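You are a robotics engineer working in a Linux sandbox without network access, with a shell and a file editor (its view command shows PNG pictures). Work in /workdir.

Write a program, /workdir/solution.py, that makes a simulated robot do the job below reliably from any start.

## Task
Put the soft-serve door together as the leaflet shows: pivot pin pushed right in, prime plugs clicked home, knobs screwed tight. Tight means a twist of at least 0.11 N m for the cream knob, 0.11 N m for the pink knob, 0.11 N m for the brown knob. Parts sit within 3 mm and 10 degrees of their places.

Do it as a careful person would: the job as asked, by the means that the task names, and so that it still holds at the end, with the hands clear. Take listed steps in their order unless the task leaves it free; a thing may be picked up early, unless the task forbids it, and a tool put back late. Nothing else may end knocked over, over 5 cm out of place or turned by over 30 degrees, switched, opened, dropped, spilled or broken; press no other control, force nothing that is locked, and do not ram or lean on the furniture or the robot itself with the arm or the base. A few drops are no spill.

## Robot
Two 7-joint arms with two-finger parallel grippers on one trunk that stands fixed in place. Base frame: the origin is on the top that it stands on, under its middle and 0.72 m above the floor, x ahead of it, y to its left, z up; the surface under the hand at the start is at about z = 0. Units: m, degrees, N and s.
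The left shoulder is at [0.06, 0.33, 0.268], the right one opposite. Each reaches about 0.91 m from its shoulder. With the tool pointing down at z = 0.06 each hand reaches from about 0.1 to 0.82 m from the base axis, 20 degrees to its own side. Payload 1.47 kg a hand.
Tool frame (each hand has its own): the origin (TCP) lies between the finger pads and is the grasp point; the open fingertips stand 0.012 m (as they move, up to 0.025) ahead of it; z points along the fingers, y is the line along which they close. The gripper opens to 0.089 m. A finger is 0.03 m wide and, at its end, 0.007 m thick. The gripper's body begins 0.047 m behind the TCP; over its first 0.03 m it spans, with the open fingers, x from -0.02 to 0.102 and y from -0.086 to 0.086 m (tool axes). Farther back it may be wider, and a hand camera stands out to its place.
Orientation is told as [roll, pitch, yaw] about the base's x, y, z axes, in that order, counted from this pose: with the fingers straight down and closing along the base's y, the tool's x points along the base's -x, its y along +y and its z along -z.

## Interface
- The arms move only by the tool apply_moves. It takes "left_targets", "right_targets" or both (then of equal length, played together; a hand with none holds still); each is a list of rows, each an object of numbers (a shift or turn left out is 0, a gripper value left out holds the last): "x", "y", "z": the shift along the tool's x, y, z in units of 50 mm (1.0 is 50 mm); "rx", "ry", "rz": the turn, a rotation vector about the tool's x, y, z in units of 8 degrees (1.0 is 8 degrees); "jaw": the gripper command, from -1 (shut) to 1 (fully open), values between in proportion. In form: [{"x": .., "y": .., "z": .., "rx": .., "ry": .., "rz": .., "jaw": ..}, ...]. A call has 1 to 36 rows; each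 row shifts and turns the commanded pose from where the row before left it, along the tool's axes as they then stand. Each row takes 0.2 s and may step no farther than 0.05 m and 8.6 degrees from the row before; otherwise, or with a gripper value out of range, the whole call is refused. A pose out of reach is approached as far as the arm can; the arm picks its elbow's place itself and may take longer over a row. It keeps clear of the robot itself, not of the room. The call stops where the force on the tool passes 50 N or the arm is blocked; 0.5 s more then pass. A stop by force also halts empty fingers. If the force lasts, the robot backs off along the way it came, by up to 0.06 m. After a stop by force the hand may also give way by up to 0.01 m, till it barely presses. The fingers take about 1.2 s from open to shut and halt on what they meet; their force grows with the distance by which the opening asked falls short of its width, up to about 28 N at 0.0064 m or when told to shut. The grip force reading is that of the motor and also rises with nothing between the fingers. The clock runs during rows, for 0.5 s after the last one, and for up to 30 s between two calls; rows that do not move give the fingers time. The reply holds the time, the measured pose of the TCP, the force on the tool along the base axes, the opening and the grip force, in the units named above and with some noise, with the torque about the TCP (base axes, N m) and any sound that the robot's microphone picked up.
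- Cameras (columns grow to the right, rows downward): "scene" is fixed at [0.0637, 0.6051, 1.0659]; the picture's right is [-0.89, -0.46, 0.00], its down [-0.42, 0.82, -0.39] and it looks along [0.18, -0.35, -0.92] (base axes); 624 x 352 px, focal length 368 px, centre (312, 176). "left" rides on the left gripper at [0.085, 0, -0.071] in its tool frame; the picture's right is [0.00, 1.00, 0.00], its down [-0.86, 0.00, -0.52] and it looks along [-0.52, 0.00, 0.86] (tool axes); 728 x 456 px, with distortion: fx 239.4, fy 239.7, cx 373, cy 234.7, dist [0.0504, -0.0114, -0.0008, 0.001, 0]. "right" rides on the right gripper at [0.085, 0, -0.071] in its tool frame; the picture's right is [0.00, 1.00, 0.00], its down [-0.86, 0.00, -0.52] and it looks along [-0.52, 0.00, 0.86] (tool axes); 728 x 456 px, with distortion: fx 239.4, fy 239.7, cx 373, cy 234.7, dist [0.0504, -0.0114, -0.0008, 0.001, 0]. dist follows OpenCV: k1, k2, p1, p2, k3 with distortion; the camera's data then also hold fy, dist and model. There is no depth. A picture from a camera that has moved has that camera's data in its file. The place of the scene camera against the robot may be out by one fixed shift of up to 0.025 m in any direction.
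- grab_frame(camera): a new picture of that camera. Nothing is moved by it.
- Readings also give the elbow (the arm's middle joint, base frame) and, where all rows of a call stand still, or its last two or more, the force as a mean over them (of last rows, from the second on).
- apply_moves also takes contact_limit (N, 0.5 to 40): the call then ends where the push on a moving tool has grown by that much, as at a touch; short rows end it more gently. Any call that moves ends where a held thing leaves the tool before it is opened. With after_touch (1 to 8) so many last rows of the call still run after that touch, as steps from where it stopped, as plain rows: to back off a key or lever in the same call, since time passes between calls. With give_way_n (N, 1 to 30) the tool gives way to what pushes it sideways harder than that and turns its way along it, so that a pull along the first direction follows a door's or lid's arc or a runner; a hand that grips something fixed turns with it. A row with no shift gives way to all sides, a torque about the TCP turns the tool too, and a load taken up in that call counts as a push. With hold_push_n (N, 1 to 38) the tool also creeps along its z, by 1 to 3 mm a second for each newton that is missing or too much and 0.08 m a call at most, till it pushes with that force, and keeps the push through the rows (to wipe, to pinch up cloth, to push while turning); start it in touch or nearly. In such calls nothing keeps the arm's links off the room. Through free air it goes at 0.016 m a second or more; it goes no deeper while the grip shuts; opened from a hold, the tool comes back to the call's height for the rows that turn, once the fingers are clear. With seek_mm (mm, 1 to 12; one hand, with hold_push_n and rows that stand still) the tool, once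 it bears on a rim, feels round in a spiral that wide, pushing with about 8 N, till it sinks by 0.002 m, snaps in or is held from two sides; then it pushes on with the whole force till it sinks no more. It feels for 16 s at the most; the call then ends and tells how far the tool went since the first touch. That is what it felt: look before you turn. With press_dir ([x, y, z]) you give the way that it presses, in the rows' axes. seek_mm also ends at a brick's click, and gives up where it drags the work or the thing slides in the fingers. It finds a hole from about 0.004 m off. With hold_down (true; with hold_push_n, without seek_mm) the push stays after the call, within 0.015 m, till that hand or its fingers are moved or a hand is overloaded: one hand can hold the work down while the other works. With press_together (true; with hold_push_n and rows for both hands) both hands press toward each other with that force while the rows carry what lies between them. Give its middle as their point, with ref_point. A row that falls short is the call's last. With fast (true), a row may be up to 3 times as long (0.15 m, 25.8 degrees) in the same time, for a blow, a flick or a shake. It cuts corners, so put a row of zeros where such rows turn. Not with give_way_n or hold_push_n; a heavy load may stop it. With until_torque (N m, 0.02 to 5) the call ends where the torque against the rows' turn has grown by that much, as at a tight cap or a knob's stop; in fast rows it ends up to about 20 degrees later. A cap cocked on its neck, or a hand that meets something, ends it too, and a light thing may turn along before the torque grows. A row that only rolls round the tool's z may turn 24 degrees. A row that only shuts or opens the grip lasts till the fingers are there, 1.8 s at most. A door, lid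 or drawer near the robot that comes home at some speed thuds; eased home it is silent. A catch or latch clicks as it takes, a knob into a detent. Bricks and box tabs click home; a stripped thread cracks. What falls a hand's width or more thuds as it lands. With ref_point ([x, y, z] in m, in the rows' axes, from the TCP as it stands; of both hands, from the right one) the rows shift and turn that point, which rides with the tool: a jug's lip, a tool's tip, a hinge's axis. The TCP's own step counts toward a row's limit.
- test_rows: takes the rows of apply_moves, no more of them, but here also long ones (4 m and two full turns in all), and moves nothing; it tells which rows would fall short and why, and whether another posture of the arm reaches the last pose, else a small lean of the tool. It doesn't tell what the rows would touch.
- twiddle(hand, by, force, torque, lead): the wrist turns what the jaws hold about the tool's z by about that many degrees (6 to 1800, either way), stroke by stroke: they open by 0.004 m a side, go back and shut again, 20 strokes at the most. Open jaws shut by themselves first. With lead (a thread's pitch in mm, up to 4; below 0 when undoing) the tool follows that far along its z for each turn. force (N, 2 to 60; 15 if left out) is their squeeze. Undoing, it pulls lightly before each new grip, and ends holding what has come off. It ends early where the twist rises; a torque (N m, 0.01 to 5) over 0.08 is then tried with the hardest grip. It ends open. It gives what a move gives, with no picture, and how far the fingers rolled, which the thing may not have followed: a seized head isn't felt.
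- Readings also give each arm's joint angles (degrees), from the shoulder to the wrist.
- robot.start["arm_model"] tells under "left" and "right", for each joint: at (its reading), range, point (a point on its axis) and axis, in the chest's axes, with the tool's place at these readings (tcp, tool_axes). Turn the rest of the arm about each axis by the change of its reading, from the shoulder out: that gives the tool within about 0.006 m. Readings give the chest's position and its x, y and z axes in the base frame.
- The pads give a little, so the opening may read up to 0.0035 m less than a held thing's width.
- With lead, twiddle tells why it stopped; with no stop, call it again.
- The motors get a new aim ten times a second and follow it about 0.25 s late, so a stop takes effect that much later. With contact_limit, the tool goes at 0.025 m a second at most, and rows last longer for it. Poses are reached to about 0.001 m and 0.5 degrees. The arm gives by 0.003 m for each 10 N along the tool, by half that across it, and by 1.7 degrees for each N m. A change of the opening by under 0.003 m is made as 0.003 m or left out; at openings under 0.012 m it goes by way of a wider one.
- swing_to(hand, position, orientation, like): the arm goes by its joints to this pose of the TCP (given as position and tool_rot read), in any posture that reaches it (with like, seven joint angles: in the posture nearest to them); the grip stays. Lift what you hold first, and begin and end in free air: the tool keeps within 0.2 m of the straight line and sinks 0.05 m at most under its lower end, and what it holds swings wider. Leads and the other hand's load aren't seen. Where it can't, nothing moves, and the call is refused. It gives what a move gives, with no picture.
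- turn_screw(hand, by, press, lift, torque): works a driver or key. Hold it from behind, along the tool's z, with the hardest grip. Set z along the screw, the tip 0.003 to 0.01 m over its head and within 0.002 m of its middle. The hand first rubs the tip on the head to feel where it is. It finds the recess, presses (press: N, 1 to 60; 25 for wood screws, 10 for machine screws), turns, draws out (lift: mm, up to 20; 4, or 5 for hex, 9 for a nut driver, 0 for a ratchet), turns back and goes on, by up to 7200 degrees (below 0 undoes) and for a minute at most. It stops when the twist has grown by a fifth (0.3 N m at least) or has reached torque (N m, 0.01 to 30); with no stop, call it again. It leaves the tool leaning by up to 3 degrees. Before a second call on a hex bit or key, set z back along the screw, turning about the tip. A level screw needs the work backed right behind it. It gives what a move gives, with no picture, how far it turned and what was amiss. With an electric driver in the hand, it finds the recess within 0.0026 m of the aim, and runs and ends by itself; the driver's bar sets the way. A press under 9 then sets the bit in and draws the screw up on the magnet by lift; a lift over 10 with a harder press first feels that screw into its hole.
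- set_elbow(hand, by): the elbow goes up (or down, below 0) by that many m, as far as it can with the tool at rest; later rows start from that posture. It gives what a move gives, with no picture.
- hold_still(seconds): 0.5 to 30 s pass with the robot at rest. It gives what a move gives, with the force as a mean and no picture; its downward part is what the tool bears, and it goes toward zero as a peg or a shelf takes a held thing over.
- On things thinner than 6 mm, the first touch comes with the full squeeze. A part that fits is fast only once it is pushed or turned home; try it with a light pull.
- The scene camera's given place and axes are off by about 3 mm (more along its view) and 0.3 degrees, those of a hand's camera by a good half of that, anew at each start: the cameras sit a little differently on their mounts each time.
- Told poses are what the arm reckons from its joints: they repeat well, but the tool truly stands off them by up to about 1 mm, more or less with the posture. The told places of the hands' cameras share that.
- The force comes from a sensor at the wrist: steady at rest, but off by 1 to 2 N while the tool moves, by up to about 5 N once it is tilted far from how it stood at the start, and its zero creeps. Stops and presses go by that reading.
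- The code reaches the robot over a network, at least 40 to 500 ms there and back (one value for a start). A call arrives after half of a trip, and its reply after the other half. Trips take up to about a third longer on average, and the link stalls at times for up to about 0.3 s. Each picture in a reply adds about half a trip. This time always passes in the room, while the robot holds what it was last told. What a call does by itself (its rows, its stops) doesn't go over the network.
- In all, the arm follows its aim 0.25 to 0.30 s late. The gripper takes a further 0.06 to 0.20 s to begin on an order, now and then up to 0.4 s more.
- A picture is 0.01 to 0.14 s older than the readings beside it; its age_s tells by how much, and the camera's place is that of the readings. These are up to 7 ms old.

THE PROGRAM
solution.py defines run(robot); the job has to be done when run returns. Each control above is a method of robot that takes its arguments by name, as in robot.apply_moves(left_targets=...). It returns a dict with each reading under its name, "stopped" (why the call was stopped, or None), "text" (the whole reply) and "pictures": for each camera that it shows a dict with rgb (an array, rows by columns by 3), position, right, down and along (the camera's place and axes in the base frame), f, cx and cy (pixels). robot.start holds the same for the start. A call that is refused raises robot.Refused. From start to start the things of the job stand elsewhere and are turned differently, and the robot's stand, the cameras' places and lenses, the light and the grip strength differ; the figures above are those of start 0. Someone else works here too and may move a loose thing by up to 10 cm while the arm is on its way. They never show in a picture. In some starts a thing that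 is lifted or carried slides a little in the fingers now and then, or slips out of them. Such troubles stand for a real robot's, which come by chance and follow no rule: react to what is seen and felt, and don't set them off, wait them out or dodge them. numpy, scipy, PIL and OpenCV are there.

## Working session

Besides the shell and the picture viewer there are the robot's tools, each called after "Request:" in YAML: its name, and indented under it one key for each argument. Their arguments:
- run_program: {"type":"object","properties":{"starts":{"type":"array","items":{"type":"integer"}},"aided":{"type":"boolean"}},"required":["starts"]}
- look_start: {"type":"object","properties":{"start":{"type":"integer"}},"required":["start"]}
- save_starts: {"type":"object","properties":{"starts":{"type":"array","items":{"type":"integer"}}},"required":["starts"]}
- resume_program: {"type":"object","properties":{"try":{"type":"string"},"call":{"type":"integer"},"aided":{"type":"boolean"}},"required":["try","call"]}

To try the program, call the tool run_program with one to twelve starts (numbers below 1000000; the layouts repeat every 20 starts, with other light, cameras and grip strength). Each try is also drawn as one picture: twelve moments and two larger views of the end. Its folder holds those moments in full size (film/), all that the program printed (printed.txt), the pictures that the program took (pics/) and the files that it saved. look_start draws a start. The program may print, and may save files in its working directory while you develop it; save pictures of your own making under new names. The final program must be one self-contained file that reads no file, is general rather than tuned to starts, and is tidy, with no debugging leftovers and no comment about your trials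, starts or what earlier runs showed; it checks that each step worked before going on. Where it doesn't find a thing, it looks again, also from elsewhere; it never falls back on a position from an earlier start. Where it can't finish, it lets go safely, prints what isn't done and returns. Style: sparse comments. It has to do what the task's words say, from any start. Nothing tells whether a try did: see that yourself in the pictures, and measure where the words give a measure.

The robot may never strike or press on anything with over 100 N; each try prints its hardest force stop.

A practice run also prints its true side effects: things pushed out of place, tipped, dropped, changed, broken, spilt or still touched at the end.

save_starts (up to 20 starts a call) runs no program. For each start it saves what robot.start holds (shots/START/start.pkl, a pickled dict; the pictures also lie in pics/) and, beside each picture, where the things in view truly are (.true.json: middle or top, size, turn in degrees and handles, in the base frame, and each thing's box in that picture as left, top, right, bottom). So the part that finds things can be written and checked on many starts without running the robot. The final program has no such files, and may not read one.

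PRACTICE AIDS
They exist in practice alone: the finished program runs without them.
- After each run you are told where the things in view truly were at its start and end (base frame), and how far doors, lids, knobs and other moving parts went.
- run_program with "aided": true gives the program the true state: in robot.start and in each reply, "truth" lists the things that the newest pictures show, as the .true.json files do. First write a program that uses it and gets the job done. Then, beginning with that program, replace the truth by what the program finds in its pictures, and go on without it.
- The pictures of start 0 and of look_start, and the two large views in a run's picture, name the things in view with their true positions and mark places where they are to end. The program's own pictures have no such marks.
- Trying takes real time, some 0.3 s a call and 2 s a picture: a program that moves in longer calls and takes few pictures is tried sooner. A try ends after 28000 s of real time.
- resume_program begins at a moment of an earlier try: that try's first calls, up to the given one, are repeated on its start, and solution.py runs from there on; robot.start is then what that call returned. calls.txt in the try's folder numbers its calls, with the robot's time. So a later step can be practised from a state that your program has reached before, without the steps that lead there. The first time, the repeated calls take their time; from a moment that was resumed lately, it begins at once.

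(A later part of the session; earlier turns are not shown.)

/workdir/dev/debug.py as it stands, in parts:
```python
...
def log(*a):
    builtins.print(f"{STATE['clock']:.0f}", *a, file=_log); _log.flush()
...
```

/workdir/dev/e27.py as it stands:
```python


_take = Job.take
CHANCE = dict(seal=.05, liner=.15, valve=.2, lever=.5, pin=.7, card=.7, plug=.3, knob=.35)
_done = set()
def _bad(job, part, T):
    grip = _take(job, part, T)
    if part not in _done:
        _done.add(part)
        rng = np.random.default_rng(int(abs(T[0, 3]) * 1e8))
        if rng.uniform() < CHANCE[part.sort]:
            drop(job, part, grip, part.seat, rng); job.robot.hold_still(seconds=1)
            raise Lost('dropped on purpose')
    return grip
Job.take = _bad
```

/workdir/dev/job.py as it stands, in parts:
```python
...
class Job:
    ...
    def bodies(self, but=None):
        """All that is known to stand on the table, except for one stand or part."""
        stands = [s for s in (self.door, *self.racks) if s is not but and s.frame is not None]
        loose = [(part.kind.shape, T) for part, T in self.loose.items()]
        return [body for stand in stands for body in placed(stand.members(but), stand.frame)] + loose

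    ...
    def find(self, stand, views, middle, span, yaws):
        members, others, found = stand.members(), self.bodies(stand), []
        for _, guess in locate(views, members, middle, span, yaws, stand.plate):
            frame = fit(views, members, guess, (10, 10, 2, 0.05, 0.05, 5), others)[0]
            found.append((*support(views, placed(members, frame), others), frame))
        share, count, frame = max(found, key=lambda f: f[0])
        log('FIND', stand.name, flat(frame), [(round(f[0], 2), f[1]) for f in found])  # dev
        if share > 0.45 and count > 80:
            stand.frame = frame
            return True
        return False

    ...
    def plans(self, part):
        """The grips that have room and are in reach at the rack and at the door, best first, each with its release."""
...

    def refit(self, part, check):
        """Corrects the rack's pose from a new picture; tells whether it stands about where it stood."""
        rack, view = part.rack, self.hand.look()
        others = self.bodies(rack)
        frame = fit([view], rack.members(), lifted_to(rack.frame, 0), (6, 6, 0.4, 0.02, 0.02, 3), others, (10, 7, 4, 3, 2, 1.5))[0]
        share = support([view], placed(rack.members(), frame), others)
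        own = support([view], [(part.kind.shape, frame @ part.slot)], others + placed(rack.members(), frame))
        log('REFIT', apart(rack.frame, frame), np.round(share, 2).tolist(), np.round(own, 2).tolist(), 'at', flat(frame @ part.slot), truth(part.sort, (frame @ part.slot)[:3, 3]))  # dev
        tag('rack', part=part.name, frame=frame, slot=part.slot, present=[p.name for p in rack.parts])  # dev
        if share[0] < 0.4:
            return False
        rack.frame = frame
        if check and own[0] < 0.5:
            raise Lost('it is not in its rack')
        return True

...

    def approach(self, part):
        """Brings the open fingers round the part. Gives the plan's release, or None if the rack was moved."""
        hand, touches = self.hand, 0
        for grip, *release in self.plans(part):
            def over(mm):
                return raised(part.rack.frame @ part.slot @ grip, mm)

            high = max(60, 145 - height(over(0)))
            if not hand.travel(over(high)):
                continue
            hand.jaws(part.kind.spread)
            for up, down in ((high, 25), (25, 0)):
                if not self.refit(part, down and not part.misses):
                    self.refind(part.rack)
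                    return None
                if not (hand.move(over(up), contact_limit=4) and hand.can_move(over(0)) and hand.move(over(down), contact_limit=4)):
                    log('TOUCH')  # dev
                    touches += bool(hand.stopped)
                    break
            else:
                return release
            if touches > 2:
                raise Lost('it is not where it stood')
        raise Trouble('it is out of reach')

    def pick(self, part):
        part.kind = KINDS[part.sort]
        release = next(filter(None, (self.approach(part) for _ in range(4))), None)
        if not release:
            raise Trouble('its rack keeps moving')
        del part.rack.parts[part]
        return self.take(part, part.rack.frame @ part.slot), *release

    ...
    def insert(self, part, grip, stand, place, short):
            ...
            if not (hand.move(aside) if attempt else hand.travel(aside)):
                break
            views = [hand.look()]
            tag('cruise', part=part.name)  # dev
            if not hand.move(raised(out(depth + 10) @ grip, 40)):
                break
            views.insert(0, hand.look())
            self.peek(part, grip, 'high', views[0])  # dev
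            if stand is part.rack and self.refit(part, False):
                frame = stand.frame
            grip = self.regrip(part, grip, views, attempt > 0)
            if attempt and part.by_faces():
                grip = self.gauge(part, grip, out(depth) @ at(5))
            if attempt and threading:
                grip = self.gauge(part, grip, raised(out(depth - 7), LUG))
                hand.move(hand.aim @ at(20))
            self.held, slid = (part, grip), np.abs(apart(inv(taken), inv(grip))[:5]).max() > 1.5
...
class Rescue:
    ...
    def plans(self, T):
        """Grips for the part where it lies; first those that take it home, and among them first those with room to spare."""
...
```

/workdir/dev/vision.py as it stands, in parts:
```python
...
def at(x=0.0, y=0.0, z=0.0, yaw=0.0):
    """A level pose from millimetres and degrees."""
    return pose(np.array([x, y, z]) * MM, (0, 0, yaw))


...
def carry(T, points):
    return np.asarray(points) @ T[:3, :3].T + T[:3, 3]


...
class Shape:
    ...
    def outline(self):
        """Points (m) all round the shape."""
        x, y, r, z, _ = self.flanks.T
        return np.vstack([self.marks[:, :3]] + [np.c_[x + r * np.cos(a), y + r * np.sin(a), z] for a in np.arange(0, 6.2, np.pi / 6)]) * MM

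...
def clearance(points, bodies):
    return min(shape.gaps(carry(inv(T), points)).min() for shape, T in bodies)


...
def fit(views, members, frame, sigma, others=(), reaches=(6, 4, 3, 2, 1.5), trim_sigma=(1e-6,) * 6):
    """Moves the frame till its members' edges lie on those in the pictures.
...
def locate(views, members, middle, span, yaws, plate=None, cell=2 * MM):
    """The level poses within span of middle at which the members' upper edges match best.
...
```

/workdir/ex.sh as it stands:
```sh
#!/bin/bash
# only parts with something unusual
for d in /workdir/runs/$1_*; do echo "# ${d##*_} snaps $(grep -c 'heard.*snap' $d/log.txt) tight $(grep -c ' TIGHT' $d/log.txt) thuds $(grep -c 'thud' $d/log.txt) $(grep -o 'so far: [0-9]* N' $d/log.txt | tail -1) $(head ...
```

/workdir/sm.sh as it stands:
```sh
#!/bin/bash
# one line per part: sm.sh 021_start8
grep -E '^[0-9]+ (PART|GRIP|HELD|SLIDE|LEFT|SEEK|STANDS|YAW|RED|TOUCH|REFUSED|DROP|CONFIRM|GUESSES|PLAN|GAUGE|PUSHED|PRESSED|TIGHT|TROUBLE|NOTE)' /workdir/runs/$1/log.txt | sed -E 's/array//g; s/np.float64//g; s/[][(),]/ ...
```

```bash
cd /workdir; python3 - <<'E'
s=open('dev/job.py').read()
def rep(a,b):
    global s
    assert s.count(a)==1,a
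    s=s.replace(a,b)
rep("""        for _, guess in locate(views, members, middle, span, yaws, stand.plate):
            frame = fit(""","""        guesses = [guess for _, guess in locate(views, members, middle, span, yaws, stand.plate)]
        for guess in guesses if stand.frame is None else [*guesses, stand.frame]:
            frame = fit(""")
rep('''    def refit(self, part, check):
        """Corrects the rack's pose from a new picture; tells whether it stands about where it stood."""''','''    def refit(self, part, least, check=False):
        """Corrects the rack's pose from a new picture; tells whether at least this share of it shows about where it stood."""''')
rep("if share[0] < 0.4:","if share[0] < least:")
rep("def approach(self, part):","def approach(self, part, least):")
rep("self.refit(part, down and not part.misses)","self.refit(part, least, down and not part.misses)")
rep("(self.approach(part) for _ in range(4))","(self.approach(part, least) for least in (0.6, 0.4, 0.4, 0.4))")
rep("self.refit(part, False)","self.refit(part, 0.4)")
open('dev/job.py','w').write(s)
E
cat > dev/e30.py <<'E'


_pick = Job.pick
_moved = set()
def _fake(job, part):
    rack = part.rack; rng = np.random.default_rng(int(abs(rack.frame[0, 3]) * 1e8) + len(job.todo))
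    if part not in _moved and rng.uniform() < 0.3:
        real = rack.frame
        for _ in range(6):
            d, a = rng.uniform(15, 100), rng.uniform(0, 6.28)
            shift = (d * np.cos(a), d * np.sin(a), 0, rng.uniform(-20, 20)) if rng.uniform() < 0.75 else (0, rng.choice((-55, 55)))
            rack.frame = real @ at(*shift)
            if clearance(carry(rack.frame, rack.shape.outline()), job.bodies(rack)) > 0 and next(job.plans(part), None):
                log('NOTE moved', np.round(shift)); break
            rack.frame = real
    _moved.add(part)
    return _pick(job, part)
Job.pick = _fake
E
sed 's/^CHANCE.*/CHANCE = dict(seal=.08, liner=.08, valve=.08, lever=.2, pin=.3, card=.25, plug=.1, knob=.12)/' dev/e27.py > dev/e31.py; ./mk.sh head.py debug.py vision.py models.py search.py hand.py job.py e30.py e31.py
```

```text
(no output)
```

Request:
run_program:
  starts: [61,62,63,64,66,69,71,72]
  aided: true

```text
start 61: the program ran to its end; ended at 4409 s after 2745 calls; force stops 0; side effects: none; picture: runs/059_start61/film.png
truly, at the start (base frame, m): spout seal middle [0.327, 0.556, 0.021], turned -109.0 degrees; spout liner middle [0.108, 0.602, 0.052], turned -76.0 degrees; draw valve middle [0.055, 0.589, 0.048], turned -76.0 degrees; draw lever middle [0.201, 0.009, 0.042], turned -77.0 degrees; spout seal middle [0.309, 0.504, 0.021], turned -109.0 degrees; spout liner middle [0.121, 0.549, 0.052], turned -76.0 degrees; draw valve middle [0.067, 0.536, 0.048], turned -76.0 degrees; draw lever middle [0.213, -0.044, 0.042], turned -77.0 degrees; spout seal middle [0.291, 0.452, 0.021], turned -109.0 degrees; spout liner middle [0.134, 0.495, 0.052], turned -76.0 degrees; draw valve middle [0.08, 0.482, 0.048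], turned -76.0 degrees; draw lever middle [0.225, -0.098, 0.042], turned -77.0 degrees; pivot pin middle [0.321, -0.023, 0.032], turned 26.0 degrees; chocolate card middle [0.136, -0.021, 0.045], turned -77.0 degrees; cream knob middle [0.266, -0.032, 0.039], turned -77.0 degrees; pink knob middle [0.278, -0.086, 0.039], turned -77.0 degrees
truly, at the end (base frame, m): draw lever middle [0.218, 0.304, 0.173], turned -90.0 degrees; vanilla card middle [0.278, 0.304, 0.152], turned -90.0 degrees; chocolate card middle [0.277, 0.192, 0.159], turned -167.0 degrees; cream knob middle [0.223, -0.052, 0.028], turned -83.0 degrees; pink knob middle [0.235, -0.094, 0.027], turned -96.0 degrees; brown knob middle [0.216, 0.017, 0.027], turned -88.0 degrees; prime plug middle [0.131, 0.496, 0.027], turned -138.0 degrees; prime plug middle [0.026, 0.497, 0.039], turned -76.0 degrees; door leaflet middle [0.522, 0.255, 0.133], turned -81.0 degrees; seal rest middle [0.309, 0.504, 0.01], turned -109.0 degrees
Stopped before the left plug was fitted: it was not found again.
Not done: left plug, right plug, cream knob, pink knob, brown knob

start 62: the program ran to its end; ended at 1238 s after 964 calls; force stops 0; side effects: none; picture: runs/059_start62/film.png
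truly, at the start (base frame, m): spout seal middle [0.232, 0.609, 0.021], turned -89.0 degrees; spout liner middle [0.119, 0.59, 0.052], turned -83.0 degrees; draw valve middle [0.065, 0.584, 0.048], turned -83.0 degrees; draw lever middle [0.213, -0.021, 0.042], turned -115.0 degrees; spout seal middle [0.233, 0.554, 0.021], turned -89.0 degrees; spout liner middle [0.126, 0.536, 0.052], turned -83.0 degrees; draw valve middle [0.071, 0.529, 0.048], turned -83.0 degrees; spout seal middle [0.233, 0.499, 0.021], turned -89.0 degrees; spout liner middle [0.133, 0.481, 0.052], turned -83.0 degrees; draw valve middle [0.078, 0.475, 0.048], turned -83.0 degrees; draw lever middle [0.166, -0.121, 0.042], turned -115.0 degrees; pivot pin middle [0.287, -0.121, 0.032], turned -12.0 degrees; cream knob middle [0.239, -0.095, 0.039], turned -115.0 degrees; pink knob middle [0.215, -0.144, 0.039], turned -115.0 degrees; brown knob middle [0.262, -0.045, 0.039], turned -115.0 degrees; prime plug middle [0.018, 0.551, 0.039], turned -83.0 degrees
truly, at the end (base frame, m): spout seal middle [0.102, 0.424, 0.002], turned -132.0 degrees; spout liner middle [0.119, 0.59, 0.052], turned -83.0 degrees; draw valve middle [0.065, 0.584, 0.048], turned -83.0 degrees; draw lever middle [0.213, -0.021, 0.042], turned -115.0 degrees; spout seal middle [0.236, 0.304, 0.124], turned 100.0 degrees; spout liner middle [0.126, 0.536, 0.052], turned -83.0 degrees; draw valve middle [0.071, 0.529, 0.048], turned -83.0 degrees; draw lever middle [0.19, -0.071, 0.042], turned -115.0 degrees; spout seal middle [0.24, 0.5, 0.021], turned -89.0 degrees; spout liner middle [0.133, 0.481, 0.052], turned -83.0 degrees; draw valve middle [0.078, 0.475, 0.048], turned -83.0 degrees; draw lever middle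 [0.166, -0.121, 0.042], turned -115.0 degrees; pivot pin middle [0.287, -0.121, 0.032], turned -12.0 degrees; vanilla card middle [0.109, -0.077, 0.045], turned -115.0 degrees; chocolate card middle [0.143, -0.005, 0.045], turned -115.0 degrees; cream knob middle [0.239, -0.095, 0.039], turned -115.0 degrees
Stopped before the middle seal was fitted: it was not found again.
Not done: middle seal, right seal, left liner, middle liner, right liner, left valve, middle valve, right valve, left lever, middle lever, right lever, pivot pin, vanilla card, chocolate card, left plug, right plug, cream knob, pink knob, brown knob

start 63: the program ran to its end; ended at 4948 s after 2682 calls; force stops 0; side effects: none; picture: runs/059_start63/film.png
truly, at the start (base frame, m): spout seal middle [0.344, 0.632, 0.021], turned -114.0 degrees; spout liner middle [0.194, 0.575, 0.052], turned -108.0 degrees; draw valve middle [0.142, 0.592, 0.048], turned -108.0 degrees; draw lever middle [0.167, -0.015, 0.042], turned -75.0 degrees; spout seal middle [0.321, 0.582, 0.021], turned -114.0 degrees; spout liner middle [0.177, 0.523, 0.052], turned -108.0 degrees; draw valve middle [0.125, 0.54, 0.048], turned -108.0 degrees; draw lever middle [0.181, -0.068, 0.042], turned -75.0 degrees; spout seal middle [0.298, 0.532, 0.021], turned -114.0 degrees; spout liner middle [0.16, 0.471, 0.052], turned -108.0 degrees; draw valve middle [0.108, 0.488, 0.048], turned -108.0 degrees; draw lever middle [0.196, -0.121, 0.042], turned -75.0 degrees; pivot pin middle [0.288, -0.042, 0.032], turned 29.0 degrees; chocolate card middle [0.103, -0.049, 0.045], turned -75.0 degrees; cream knob middle [0.234, -0.054, 0.039], turned -75.0 degrees; pink knob middle [0.249, -0.107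, 0.039], turned -75.0 degrees
truly, at the end (base frame, m): spout liner middle [0.236, 0.304, 0.091], turned -91.0 degrees; draw valve middle [0.236, 0.304, 0.122], turned -90.0 degrees; draw lever middle [0.219, 0.305, 0.173], turned -90.0 degrees; draw valve middle [0.236, 0.25, 0.122], turned -90.0 degrees; draw lever middle [0.408, 0.338, 0.021], turned -4.0 degrees; pivot pin middle [0.286, -0.041, 0.032], turned 30.0 degrees; vanilla card middle [0.124, -0.127, 0.045], turned -73.0 degrees; chocolate card middle [0.102, -0.051, 0.045], turned -74.0 degrees; cream knob middle [0.233, -0.054, 0.039], turned -74.0 degrees; pink knob middle [0.249, -0.107, 0.039], turned -74.0 degrees; brown knob middle [0.218, -0.001, 0.039], turned -74.0 degrees; prime plug middle [0.086, 0.582, 0.039], turned -108.0 degrees; prime plug middle [0.068, 0.529, 0.039], turned -108.0 degrees; door leaflet middle [0.507, 0.361, 0.133], turned -89.0 degrees
Stopped before the middle lever was fitted: it was not found again.
Not done: middle lever, pivot pin, vanilla card, chocolate card, left plug, right plug, cream knob, pink knob, brown knob

start 64: the program ran to its end; ended at 2175 s after 1094 calls; force stops 0; side effects: none; picture: runs/059_start64/film.png
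truly, at the start (base frame, m): spout seal middle [0.328, 0.641, 0.021], turned -89.0 degrees; spout liner middle [0.184, 0.578, 0.052], turned -112.0 degrees; draw valve middle [0.133, 0.599, 0.048], turned -112.0 degrees; draw lever middle [0.17, 0.026, 0.042], turned -80.0 degrees; spout seal middle [0.329, 0.586, 0.021], turned -89.0 degrees; spout liner middle [0.164, 0.527, 0.052], turned -112.0 degrees; draw valve middle [0.113, 0.548, 0.048], turned -112.0 degrees; draw lever middle [0.179, -0.028, 0.042], turned -80.0 degrees; spout seal middle [0.33, 0.531, 0.021], turned -89.0 degrees; spout liner middle [0.143, 0.476, 0.052], turned -112.0 degrees; draw valve middle [0.092, 0.497, 0.048], turned -112.0 degrees; draw lever middle [0.188, -0.083, 0.042], turned -80.0 degrees; pivot pin middle [0.287, -0.013, 0.032], turned 23.0 degrees; vanilla card middle [0.116, -0.08, 0.045], turned -80.0 degrees; chocolate card middle [0.103, -0.001, 0.045], turned -80.0 degrees; cream knob middle [0.232, -0.019, 0.039], turned -80.0 degrees
truly, at the end (base frame, m): spout seal middle [0.236, 0.305, 0.124], turned -91.0 degrees; spout liner middle [0.236, 0.305, 0.091], turned -90.0 degrees; draw valve middle [0.236, 0.304, 0.122], turned -92.0 degrees; draw lever middle [0.219, 0.305, 0.173], turned -90.0 degrees; spout seal middle [0.235, 0.25, 0.124], turned -93.0 degrees; spout liner middle [0.235, 0.249, 0.091], turned -87.0 degrees; draw valve middle [0.236, 0.249, 0.122], turned -94.0 degrees; draw lever middle [0.219, 0.249, 0.173], turned -93.0 degrees; spout seal middle [0.236, 0.195, 0.124], turned -92.0 degrees; spout liner middle [0.236, 0.195, 0.091], turned -152.0 degrees; draw valve middle [0.236, 0.194, 0.122], turned -92.0 degrees; draw lever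 middle [0.219, 0.195, 0.173], turned -90.0 degrees; pivot pin middle [0.203, 0.236, 0.147], turned 179.0 degrees; vanilla card middle [0.278, 0.305, 0.152], turned -90.0 degrees; chocolate card middle [0.278, 0.194, 0.152], turned -90.0 degrees; cream knob middle [0.203, 0.305, 0.221], turned -91.0 degrees

start 66: the program ran to its end; ended at 2606 s after 1395 calls; force stops 0; side effects: none; picture: runs/059_start66/film.png
truly, at the start (base frame, m): spout seal middle [0.275, 0.547, 0.021], turned -67.0 degrees; spout liner middle [0.164, 0.634, 0.052], turned -80.0 degrees; draw valve middle [0.11, 0.624, 0.048], turned -80.0 degrees; draw lever middle [0.165, 0.061, 0.042], turned -98.0 degrees; spout seal middle [0.296, 0.496, 0.021], turned -67.0 degrees; spout liner middle [0.174, 0.58, 0.052], turned -80.0 degrees; draw valve middle [0.119, 0.57, 0.048], turned -80.0 degrees; draw lever middle [0.157, 0.006, 0.042], turned -98.0 degrees; spout seal middle [0.318, 0.446, 0.021], turned -67.0 degrees; spout liner middle [0.183, 0.526, 0.052], turned -80.0 degrees; draw valve middle [0.129, 0.516, 0.048], turned -80.0 degrees; draw lever middle [0.149, -0.048, 0.042], turned -98.0 degrees; pivot pin middle [0.265, -0.012, 0.032], turned 6.0 degrees; vanilla card middle [0.081, -0.023, 0.045], turned -98.0 degrees; chocolate card middle [0.093, 0.056, 0.045], turned -98.0 degrees; cream knob middle [0.211, -0.001, 0.039], turned -98.0 degrees
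truly, at the end (base frame, m): spout seal middle [0.235, 0.305, 0.124], turned -102.0 degrees; spout liner middle [0.236, 0.305, 0.091], turned -94.0 degrees; draw valve middle [0.236, 0.304, 0.122], turned -94.0 degrees; draw lever middle [0.219, 0.304, 0.173], turned -92.0 degrees; spout liner middle [0.236, 0.25, 0.091], turned -78.0 degrees; draw valve middle [0.236, 0.249, 0.122], turned -94.0 degrees; draw lever middle [0.218, 0.25, 0.173], turned -92.0 degrees; spout seal middle [0.236, 0.195, 0.124], turned -91.0 degrees; spout liner middle [0.236, 0.195, 0.091], turned -94.0 degrees; draw valve middle [0.236, 0.194, 0.122], turned -94.0 degrees; draw lever middle [0.219, 0.195, 0.173], turned -91.0 degrees; pivot pin middle [0.203, 0.236, 0.147], turned 179.0 degrees; vanilla card middle [0.278, 0.305, 0.152], turned 90.0 degrees; chocolate card middle [0.278, 0.195, 0.152], turned -90.0 degrees; cream knob middle [0.203, 0.305, 0.221], turned -92.0 degrees; pink knob middle [0.203, 0.25, 0.221], turned -87.0 degrees

start 69: the program ran to its end; ended at 1647 s after 822 calls; force stops 0; side effects: none; picture: runs/059_start69/film.png
truly, at the start (base frame, m): spout seal middle [0.369, 0.079, 0.021], turned -85.0 degrees; spout liner middle [0.224, 0.051, 0.052], turned -104.0 degrees; draw valve middle [0.17, 0.065, 0.048], turned -104.0 degrees; draw lever middle [0.181, -0.512, 0.042], turned -88.0 degrees; spout seal middle [0.373, 0.024, 0.021], turned -85.0 degrees; spout liner middle [0.21, -0.002, 0.052], turned -104.0 degrees; draw valve middle [0.157, 0.011, 0.048], turned -104.0 degrees; draw lever middle [0.183, -0.567, 0.042], turned -88.0 degrees; spout seal middle [0.378, -0.031, 0.021], turned -85.0 degrees; spout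 liner middle [0.197, -0.056, 0.052], turned -104.0 degrees; draw valve middle [0.143, -0.042, 0.048], turned -104.0 degrees; draw lever middle [0.186, -0.622, 0.042], turned -88.0 degrees; pivot pin middle [0.293, -0.565, 0.032], turned 16.0 degrees; vanilla card middle [0.115, -0.61, 0.045], turned -88.0 degrees; chocolate card middle [0.111, -0.53, 0.045], turned -88.0 degrees; cream knob middle [0.238, -0.565, 0.039], turned -88.0 degrees
truly, at the end (base frame, m): spout seal middle [0.236, -0.196, 0.124], turned -89.0 degrees; spout liner middle [0.235, -0.196, 0.091], turned -90.0 degrees; draw valve middle [0.235, -0.196, 0.122], turned -94.0 degrees; draw lever middle [0.219, -0.196, 0.173], turned -92.0 degrees; spout seal middle [0.236, -0.251, 0.124], turned -92.0 degrees; spout liner middle [0.236, -0.25, 0.091], turned -92.0 degrees; draw valve middle [0.236, -0.251, 0.122], turned -91.0 degrees; draw lever middle [0.218, -0.25, 0.173], turned -92.0 degrees; spout seal middle [0.235, -0.305, 0.124], turned -53.0 degrees; spout liner middle [0.235, -0.306, 0.091], turned -90.0 degrees; draw valve middle [0.236, -0.306, 0.122], turned -91.0 degrees; draw lever middle [0.219, -0.305, 0.173], turned -92.0 degrees; pivot pin middle [0.203, -0.264, 0.147], turned 179.0 degrees; vanilla card middle [0.278, -0.195, 0.152], turned -90.0 degrees; chocolate card middle [0.277, -0.306, 0.152], turned -90.0 degrees; pink knob middle [0.203, -0.25, 0.221], turned -92.0 degrees

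start 71: the program ran to its end; ended at 4458 s after 2078 calls; force stops 0; side effects: none; picture: runs/059_start71/film.png
truly, at the start (base frame, m): spout seal middle [0.334, 0.102, 0.021], turned -94.0 degrees; spout liner middle [0.239, 0.134, 0.052], turned -93.0 degrees; draw valve middle [0.184, 0.136, 0.048], turned -93.0 degrees; draw lever middle [0.154, -0.511, 0.042], turned -90.0 degrees; spout seal middle [0.33, 0.047, 0.021], turned -94.0 degrees; spout liner middle [0.237, 0.079, 0.052], turned -93.0 degrees; draw valve middle [0.182, 0.081, 0.048], turned -93.0 degrees; draw lever middle [0.154, -0.566, 0.042], turned -90.0 degrees; spout seal middle [0.327, -0.008, 0.021], turned -94.0 degrees; spout liner middle [0.234, 0.024, 0.052], turned -93.0 degrees; draw valve middle [0.179, 0.026, 0.048], turned -93.0 degrees; draw lever middle [0.155, -0.621, 0.042], turned -90.0 degrees; pivot pin middle [0.264, -0.569, 0.032], turned 14.0 degrees; vanilla card middle [0.084, -0.606, 0.045], turned -90.0 degrees; chocolate card middle [0.084, -0.526, 0.045], turned -90.0 degrees; cream knob middle [0.209, -0.566, 0.039], turned -90.0 degrees
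truly, at the end (base frame, m): spout seal middle [0.236, -0.195, 0.124], turned -21.0 degrees; spout liner middle [0.235, -0.196, 0.091], turned -89.0 degrees; draw valve middle [0.236, -0.196, 0.122], turned -92.0 degrees; draw lever middle [0.219, -0.195, 0.173], turned -91.0 degrees; spout seal middle [0.236, -0.25, 0.124], turned -87.0 degrees; spout liner middle [0.235, -0.251, 0.091], turned -88.0 degrees; draw valve middle [0.236, -0.251, 0.122], turned -92.0 degrees; draw lever middle [0.218, -0.251, 0.173], turned -92.0 degrees; spout seal middle [0.235, -0.306, 0.124], turned -91.0 degrees; spout liner middle [0.236, -0.305, 0.091], turned -91.0 degrees; draw valve middle [0.236, -0.306, 0.122], turned -92.0 degrees; draw lever middle [0.218, -0.305, 0.173], turned -91.0 degrees; pivot pin middle [0.203, -0.264, 0.147], turned 1.0 degrees; vanilla card middle [0.278, -0.195, 0.152], turned -90.0 degrees; chocolate card middle [0.278, -0.305, 0.152], turned -90.0 degrees; cream knob middle [0.203, -0.195, 0.221], turned -99.0 degrees

start 72: the program ran to its end; ended at 2423 s after 1142 calls; force stops 0; side effects: none; picture: runs/059_start72/film.png
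truly, at the start (base frame, m): spout seal middle [0.325, 0.109, 0.021], turned -84.0 degrees; spout liner middle [0.237, 0.13, 0.052], turned -102.0 degrees; draw valve middle [0.183, 0.141, 0.048], turned -102.0 degrees; draw lever middle [0.285, -0.44, 0.042], turned -92.0 degrees; spout seal middle [0.331, 0.055, 0.021], turned -84.0 degrees; spout liner middle [0.225, 0.076, 0.052], turned -102.0 degrees; draw valve middle [0.171, 0.088, 0.048], turned -102.0 degrees; draw lever middle [0.283, -0.495, 0.042], turned -92.0 degrees; spout seal middle [0.337, 0.0, 0.021], turned -84.0 degrees; spout liner middle [0.214, 0.022, 0.052], turned -102.0 degrees; draw valve middle [0.16, 0.034, 0.048], turned -102.0 degrees; draw lever middle [0.282, -0.55, 0.042], turned -92.0 degrees; pivot pin middle [0.393, -0.501, 0.032], turned 12.0 degrees; vanilla card middle [0.212, -0.533, 0.045], turned -92.0 degrees; chocolate card middle [0.214, -0.453, 0.045], turned -92.0 degrees; cream knob middle [0.338, -0.497, 0.039], turned -92.0 degrees
truly, at the end (base frame, m): spout seal middle [0.236, -0.196, 0.124], turned -89.0 degrees; spout liner middle [0.236, -0.195, 0.091], turned -92.0 degrees; draw valve middle [0.236, -0.196, 0.122], turned -92.0 degrees; draw lever middle [0.219, -0.195, 0.173], turned -92.0 degrees; spout seal middle [0.236, -0.251, 0.124], turned -91.0 degrees; spout liner middle [0.236, -0.25, 0.091], turned -91.0 degrees; draw valve middle [0.236, -0.251, 0.122], turned -92.0 degrees; draw lever middle [0.218, -0.25, 0.173], turned -91.0 degrees; spout seal middle [0.235, -0.306, 0.124], turned -85.0 degrees; spout liner middle [0.235, -0.305, 0.091], turned -86.0 degrees; draw valve middle [0.236, -0.306, 0.122], turned -94.0 degrees; draw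 lever middle [0.218, -0.305, 0.173], turned -90.0 degrees; pivot pin middle [0.203, -0.264, 0.147], turned 0.0 degrees; vanilla card middle [0.278, -0.194, 0.152], turned -90.0 degrees; chocolate card middle [0.278, -0.306, 0.152], turned -90.0 degrees; cream knob middle [0.203, -0.195, 0.221], turned -93.0 degrees
```

```bash
cd /workdir; W=1300 ./ex.sh 059
```

```text
# start61 snaps 0 tight 0 thuds 2  Stopped before the left plug was fitted: it was not found again. 
r lever:|moved 6 -16 0 -17.| ok
p pin:|moved -65 12 0 14.| ok
c card:DROP 0.11|C 0.26|R|G-0.2|R|C 0.0|C 0.0|R|C 0.52 40 128 e407|R|C 0.0|R|C 0.0|R|C 0.0|R|C 0.0|C 0.0|it was not found again|C 0.27|R|G1.9|C 0.0|C 0.45 50 28 e6|C 0.26|C 0.32|C 0.35|C 0.32|C 0.19|C 0.42 27 97 e162|P home 6 3 10 0|P home> -1 -27 ok
l plug:|DROP 0.83|C 0.2|R|G1|C 0.3|C 0.28|C 0.41 278 172 142 167 e|C 0.0|C 0.0|C 0.28|C 0.1|C 0.06|it was not found again|C 0.17|R|G1.1|C 0.23|C 0.31|C 0.0|C 0.17|C 0.0|C 0.29|C 0.0|C 0.21|it was not found again|C 0.16|R|G1.1|C 0.24|C 0.3|C 0.17|C 0.0|C 0.0|C 0.0|C 0.24|C 0.24|it was not found again|C 0.17|R|G1|C 0.32|C 0.31|C 0.28|C 0.0|C 0.0|C 0.0|C 0.3|C 0.21|it was not found again|C 0.15|R|G1.1|C 0.33|C 0.31|C 0.31|C 0.0|C 0.0|C 0.31|C 0.0|C 0.08|it was not found again|C 0.16|R|G1.1|C 0.36|C 0.3|C 0.32|C 0.0|C 0.0|C 0.27|C 0.0|C 0.06|it was not found again|C 0.16|R|G1.1|C 0.36|C 0.31|C 0.0|C 0.19|C 0.0|C 0.28|C 0.0|C 0.21|it was not found again|C 0.16|R|G1.1|C 0.34|C 0.27|C 0.34|C 0.0|C 0.0|C 0.27|C 0.0|C 0.07|it was not found again|C 0.17|R|G1.2|C 0.33|C 0.31|C 0.32|C 0.0|C 0.0|C 0.29|C 0.0|C 0.2|it was not found again|C 0.14|R|G1.1|C 0.22|C 0.31|C 0.24|C 0.0|C 0.0|C 0.29|C 0.0|C 0.2|it was not found again|C 0.16|R|G1.1|C 0.32|C 0.31|C 0.0|C 0.0|C 0.26|C 0.0|C 0.05|C 0.07|it was not found again|C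 0.17|R|G1.1|C 0.3|C 0.3|C 0.29|C 0.0|C 0.0|C 0.32|C 0.0|C 0.07|it was not found again|TROUBLE it was not found again|
# start62 snaps 0 tight 0 thuds 3  Stopped before the middle seal was fitted: it was not found again. 
l seal:|DROP 0.53|C 0.92 14 179 e1|P home 6 19 0 0|P home> 0 1|it is not in the fingers|C 0.0|R|G4.4|C 0.0|it was not found again|C 0.0|R|G4.8|C 0.0|it was not found again|C 0.53 23 178 e2|R|G4.6|C 0.5 22 179 e1|C 0.51 22 179 e1|P home 6 19 -1 0|P home> 0 -1 ok
m seal:|it is not in its rack|C 0.0|R|G4.0|C 0.0|it was not found again|C 0.0|R|G4.1|C 0.0|it was not found again|C 0.0|R|G4.0|C 0.0|it was not found again|C 0.0|R|G3.9|C 0.0|it was not found again|C 0.0|R|G4.0|C 0.0|it was not found again|C 0.0|R|G4.1|C 0.0|it was not found again|C 0.0|R|G4.0|C 0.0|it was not found again|C 0.0|R|G|it was not found again|C 0.0|R|G4.1|C 0.0|it was not found again|C 0.0|R|G3.9|C 0.0|it was not found again|C 0.0|R|G4.3|C 0.0|it was not found again|C 0.0|R|G3.9|C 0.0|it was not found again|TROUBLE it was not found again|
# start63 snaps 0 tight 0 thuds 3  Stopped before the middle lever was fitted: it was not found again. 
m liner:|moved -73 12 0 8.| ok
m valve:|moved 16 25 0 -3.| ok
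l lever:|DROP 0.89|C 0.19|R|G0.8|C 0.2|C 0.19|C 0.31|C 0.8 6 94 e1|P lie 6 71 -5 -30|P lie> 0 -27|C 0.68 8 94 e1|P home 2.5 11 17 46|R|P stand 6 11 -9 47|R|P lie 6 11 0 0|P lie> 0 0|C 0.72 7 95 e1|P home 2.5 11 17 46|P home> 0 -48|L 8.4|SEEK -0.8|SEEK -1.7|C 0.82 42 0 e0 ok
m lever:|SLIDE sag 11 -15 136 56|stuck|it slipped out of the fingers|C 0.2|R|G2.1|C 0.0|C 0.0|C 0.0|C 0.0|C 0.0|C 0.25|C 0.21|C 0.24|it was not found again|C 0.19|R|G2.1|C 0.0|C 0.0|C 0.0|C 0.0|C 0.0|C 0.0|C 0.25|C 0.14|it was not found again|C 0.21|R|G2.3|C 0.0|C 0.0|C 0.0|C 0.0|C 0.0|C 0.0|C 0.24|C 0.23|it was not found again|C 0.21|R|G2.4|C 0.0|C 0.0|C 0.0|C 0.0|C 0.0|C 0.23|C 0.24|C 0.0|it was not found again|C 0.28|R|G2.2|C 0.0|C 0.0|C 0.0|C 0.0|C 0.0|C 0.27|C 0.0|C 0.24|it was not found again|C 0.19|R|G2.2|C 0.0|C 0.0|C 0.0|C 0.0|C 0.0|C 0.0|C 0.2|C 0.23|it was not found again|C 0.18|R|G2.2|C 0.0|C 0.0|C 0.0|C 0.0|C 0.0|C 0.2|C 0.0|C 0.24|it was not found again|C 0.16|R|G1.9|C 0.0|C 0.0|C 0.0|C 0.0|C 0.68 21 99 e1|it lies where the fingers cannot take it|
r lever:|DROP 0.11|C 0.73 16 114 e1|P lie 6 11 0 0|it slipped out of the fingers|C 0.73 15 73 e2|P home 2.5 11 0 30|R|P stand> 0 -43|C 0.69 36 0 e1|P home 6 11 0 0|P stand> 0 0|C 0.73 36 0 e1|P home 6 11 0 0|P home> 0 0|L 7.8|SEEK -0.4|SEEK -0.3|C 0.83 41 1 e1 ok
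m lever:C 0.23|R|G2|C 0.0|C 0.0|C 0.0|C 0.0|C 0.0|C 0.0|C 0.2|C 0.24|it was not found again|C 0.18|R|G2.2|C 0.0|C 0.0|C 0.0|C 0.0|C 0.0|C 0.23|C 0.0|C 0.21|it was not found again|C 0.19|R|G2.1|C 0.0|C 0.0|C 0.0|C 0.0|C 0.0|C 0.0|C 0.18|C 0.24|it was not found again|C 0.18|R|G2.2|C 0.0|C 0.0|C 0.0|C 0.0|C 0.0|C 0.0|C 0.2|C 0.22|it was not found again|TROUBLE it was not found again|
# start64 snaps 2 tight 3 thuds 1  
l seal:|moved 40 19 0 5.| ok
m seal:|moved 12 40 0 12.| ok
m liner:|moved 0 55| ok
l valve:|moved -51 -36 0 16.| ok
m valve:moved -66 -53 0 -15. ok
l lever:|DROP 0.28|C 0.63 19 99 e8|R|G1|C 0.16|C 0.16|C 0.19|C 0.77 26 81 e1|P stand 2.5 11 27 -27|R|P stand> 0 50|C 0.72 35 1 e1|P home 6 11 1 0|P home> 0 0|L 0.5|SEEK 0.2|C 0.81 41 0 e1 ok
p pin:|moved -67 62 0 -5.||DROP 0.59|C 0.79 36 100 e0|P home 6 6 0 0|P home> 0 10|L -0.6|C 0.76 32 90 e0 ok
v card:DROP 0.33|C 0.93 45 1 e1 ok
# start66 snaps 2 tight 3 thuds 6  
l seal:|DROP 0.29|C 0.97 23 178 e2|P home 6 19 1 0|P home> 0 1 ok
m seal:|DROP 0.09|C 0.96 18 13 e2|P home 6 19 -4 30|the grip missed it|C 0.96 18 168 e2|P home 6 19 0 30|the grip missed it|C 0.96 18 169 e2|P home 2.5 19 0 30|it slipped out of the fingers|C 0.0|R|G2.6|C 0.98 3 1 e2|P home 6 19 0 0|P home> 0 -1 ok
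l valve:|moved 0 -55| ok
l lever:|SLIDE 0 0 0 0 0 -4 0.39 0.56 ok
r lever:|DROP 0.21|C 0.55 17 103 e2|R|G0.7|C 0.24|C 0.31|C 0.72 15 110 e1|P lie 6 11 -6 0|P lie> 0 -9|C 0.65 7 95 e1|P home 6 11 0 47|R|P stand> 0 -48|it slipped out of the fingers|C 0.18|R|G0.8|C 0.66 31 19 e1|P home 6 11 0 39|R|P home 6 11 10 15|P home> 0 -2|SLIDE sag 5 1.5 107 81|SLIDE 0 0 -5 0 0 0 0.39 0.57 0.39|L 7.9|SEEK -0.1|SEEK -0.3|C 0.75 42 1 e1 ok
v card:moved 0 55|DROP 0.88|C 0.42 48 1 e79|R|G2.4|C 0.84 37 90 e1|P lie 2.5 60 0 39|P lie> 0 -33|C 0.71 2 90 e1|P home 2.5 50 0 39|P home> 0 -51 ok
r plug:|moved -25 57 0 -4.|L 2.1|PRESSED 16 0 0.6 0.3 True ok
c knob:|moved 34 -50 0 -6.| ok
b knob:|DROP 0.63|C 0.87 28 78 e1|P home 6 26 0 -30|R|P home> 0 48|L 0.8|SEEK 0.8|C 0.81 39 0 e0 ok
# start69 snaps 2 tight 3 thuds 1  
r seal:|DROP 0.42|C 0.95 3 1 e1|P home 6 19 0 0|P home> 0 1 ok
m liner:|moved 0 55| ok
r liner:|moved -11 -22 0 -19.| ok
v card:moved 0 -55 ok
c card:moved 0 55 ok
r plug:|moved -62 54 0 -12.||L 2.1|PRESSED 16 1.3 0.8 -0.3 True ok
c knob:|moved -3 34 0 10.| ok
p knob:|moved 82 26 0 9.| ok
# start71 snaps 2 tight 3 thuds 3  
l seal:|it is not in the fingers|C 0.75 20 159 e0|P home 6 19 0 0|it slipped out of the fingers|C 0.8 19 18 e1|P home 6 19 0 0|P home> 0 -18 ok
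r valve:|moved 0 -55| ok
l lever:DROP 0.54|C 0.66 21 94 e6|P lie 6 17 0 -15|P lie> 0 -15|C 0.66 6 94 e1|P stand 6 11 0 47|P stand> 0 -47|C 0.52 34 1 e2|C 0.3|R|G1.2|C 0.14|C 0.13|C 0.18|C 0.18|C 0.16|C 0.26|C 0.53 34 1 e2|P home 6 11 0 -15|P home> 0 -16|SLIDE sag 8 -4.5 138 35|L 7.3|SEEK -1.5|SEEK -2.4|C 0.74 41 1 e1 ok
m lever:|DROP 0.37|C 0.46 56 18 e10|R|G1.1|C 0.12|C 0.15|C 0.16|C 0.15|C 0.21|C 0.16|C 0.7 52 66 e1|P home 2.5 11 -6 -30|TOUCH 19|C 0.7 51 66 e1|P home 2.5 11 6 30|TOUCH 19|C 0.71 52 67 e1|P stand 6 11 6 -15|P stand> 0 51|C 0.57 34 1 e2|P home 6 11 0 0|P home> 0 -1|L 0.2|SEEK -0.6|C 0.78 40 1 e2||SLIDE 0 0 0 0 0 8.5 0.36 0.47 ok
r lever:|moved 40 -41 0 -11.| ok
p pin:|moved 0 55| ok
c knob:|DROP 0.55|C 0.14|R|G1.2|C 0.0|C 0.0|C 0.0|C 0.06|C 0.29|C 0.0|C 0.11|C 0.0|it was not found again|C 0.12|R|G1.2|C 0.0|C 0.0|C 0.0|C 0.0|C 0.07|C 0.0|C 0.14|C 0.0|it was not found again|C 0.22|R|G1.3|C 0.0|C 0.15|C 0.0|C 0.0|C 0.0|C 0.0|C 0.0|C 0.0|it was not found again|C 0.73 28 83 e2|P home 6 26 8 39|P home> 0 -44|L 7.6|SEEK -0.6|SEEK -0.9|C 0.73 39 0 e1 ok
b knob:|DROP 0.92|C 0.84 26 82 e364|P lie 6 18 0 0|P lie> 0 0|C 0.87 12 83 e537|P home 6 26 0 -30|P home> 0 53|L -0.0|SEEK -0.5|C 0.83 39 0 e357 ok
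# start72 snaps 2 tight 3 thuds 3  
m lever:moved 0 55 ok
p pin:|DROP 0.81|C 0.75 23 88 e2|P home 6 6 0 0|P home> 0 2|L 0.7|C 0.77 33 90 e2 ok
v card:moved 0 55|DROP 0.75|C 0.31|R|G3.8|C 0.78 25 90 e1|P lie 6 60 0 -30|P lie> 0 30|C 0.84 1 90 e2|P home 2.5 50 0 39|P home> 0 -51 ok
l plug:|moved -80 -8 0 11.|R|L 1.8|PRESSED 19 0.4 -0.1 0.1 True ok
r plug:|DROP 0.74|C 0.16|R|G0.2|C 0.36|C 0.32|C 0.11|C 0.82 8 90 e2|P lie 6 18 0 0|P lie> 0 -9|C 0.82 9 90 e1|P home 6 18 0 47|P stand> 0 -43|C 0.82 20 0 e1|P home 6 18 0 0|P home> 0 0|L 2.3|S 16 0.71 0.31|PRESSED 19 -0.8 -0.9 0.3 True ok
b knob:moved -81 -18 0 9. ok
```

```bash
cd /workdir && cat final.sh build.sh && wc -l dev/{head,debug,vision,models,search,hand,job}.py
```

```text
#!/bin/bash
cd /workdir/dev; cat head.py vision.py models.py search.py hand.py job.py | grep -v '# dev$' | cat -s | python3 -c "
import sys,re
s=sys.stdin.read()
s=re.sub(r'\n+(?=(def |class |@))','\n\n\n',s); s=re.sub(r'(\n@\w+)\n+',r'\1\n',s)
s=re.sub(r'(\n {4,}[^\n]*\n)\n(?=[A-Z_]+ = )',r'\1\n\n',s)
open('../solution.py','w').write(s)"
cd ..; python3 -m pyflakes solution.py; python3 -c "import ast;ast.parse(open('solution.py').read())"; grep -nE '\b(log|tag|truth|seen|note)\(' solution.py | grep -v 'self.note\|hand.note\|def note'; wc -l solution.py
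#!/bin/bash
cd /workdir; ./mk.sh head.py debug.py vision.py models.py search.py hand.py job.py; python3 -m pyflakes solution.py 2>/dev/null | head; python3 -c "import ast;ast.parse(open('solution.py').read())"
   11 dev/head.py
   67 dev/debug.py
  429 dev/vision.py
   66 dev/models.py
  127 dev/search.py
  170 dev/hand.py
  958 dev/job.py
 1828 total
```

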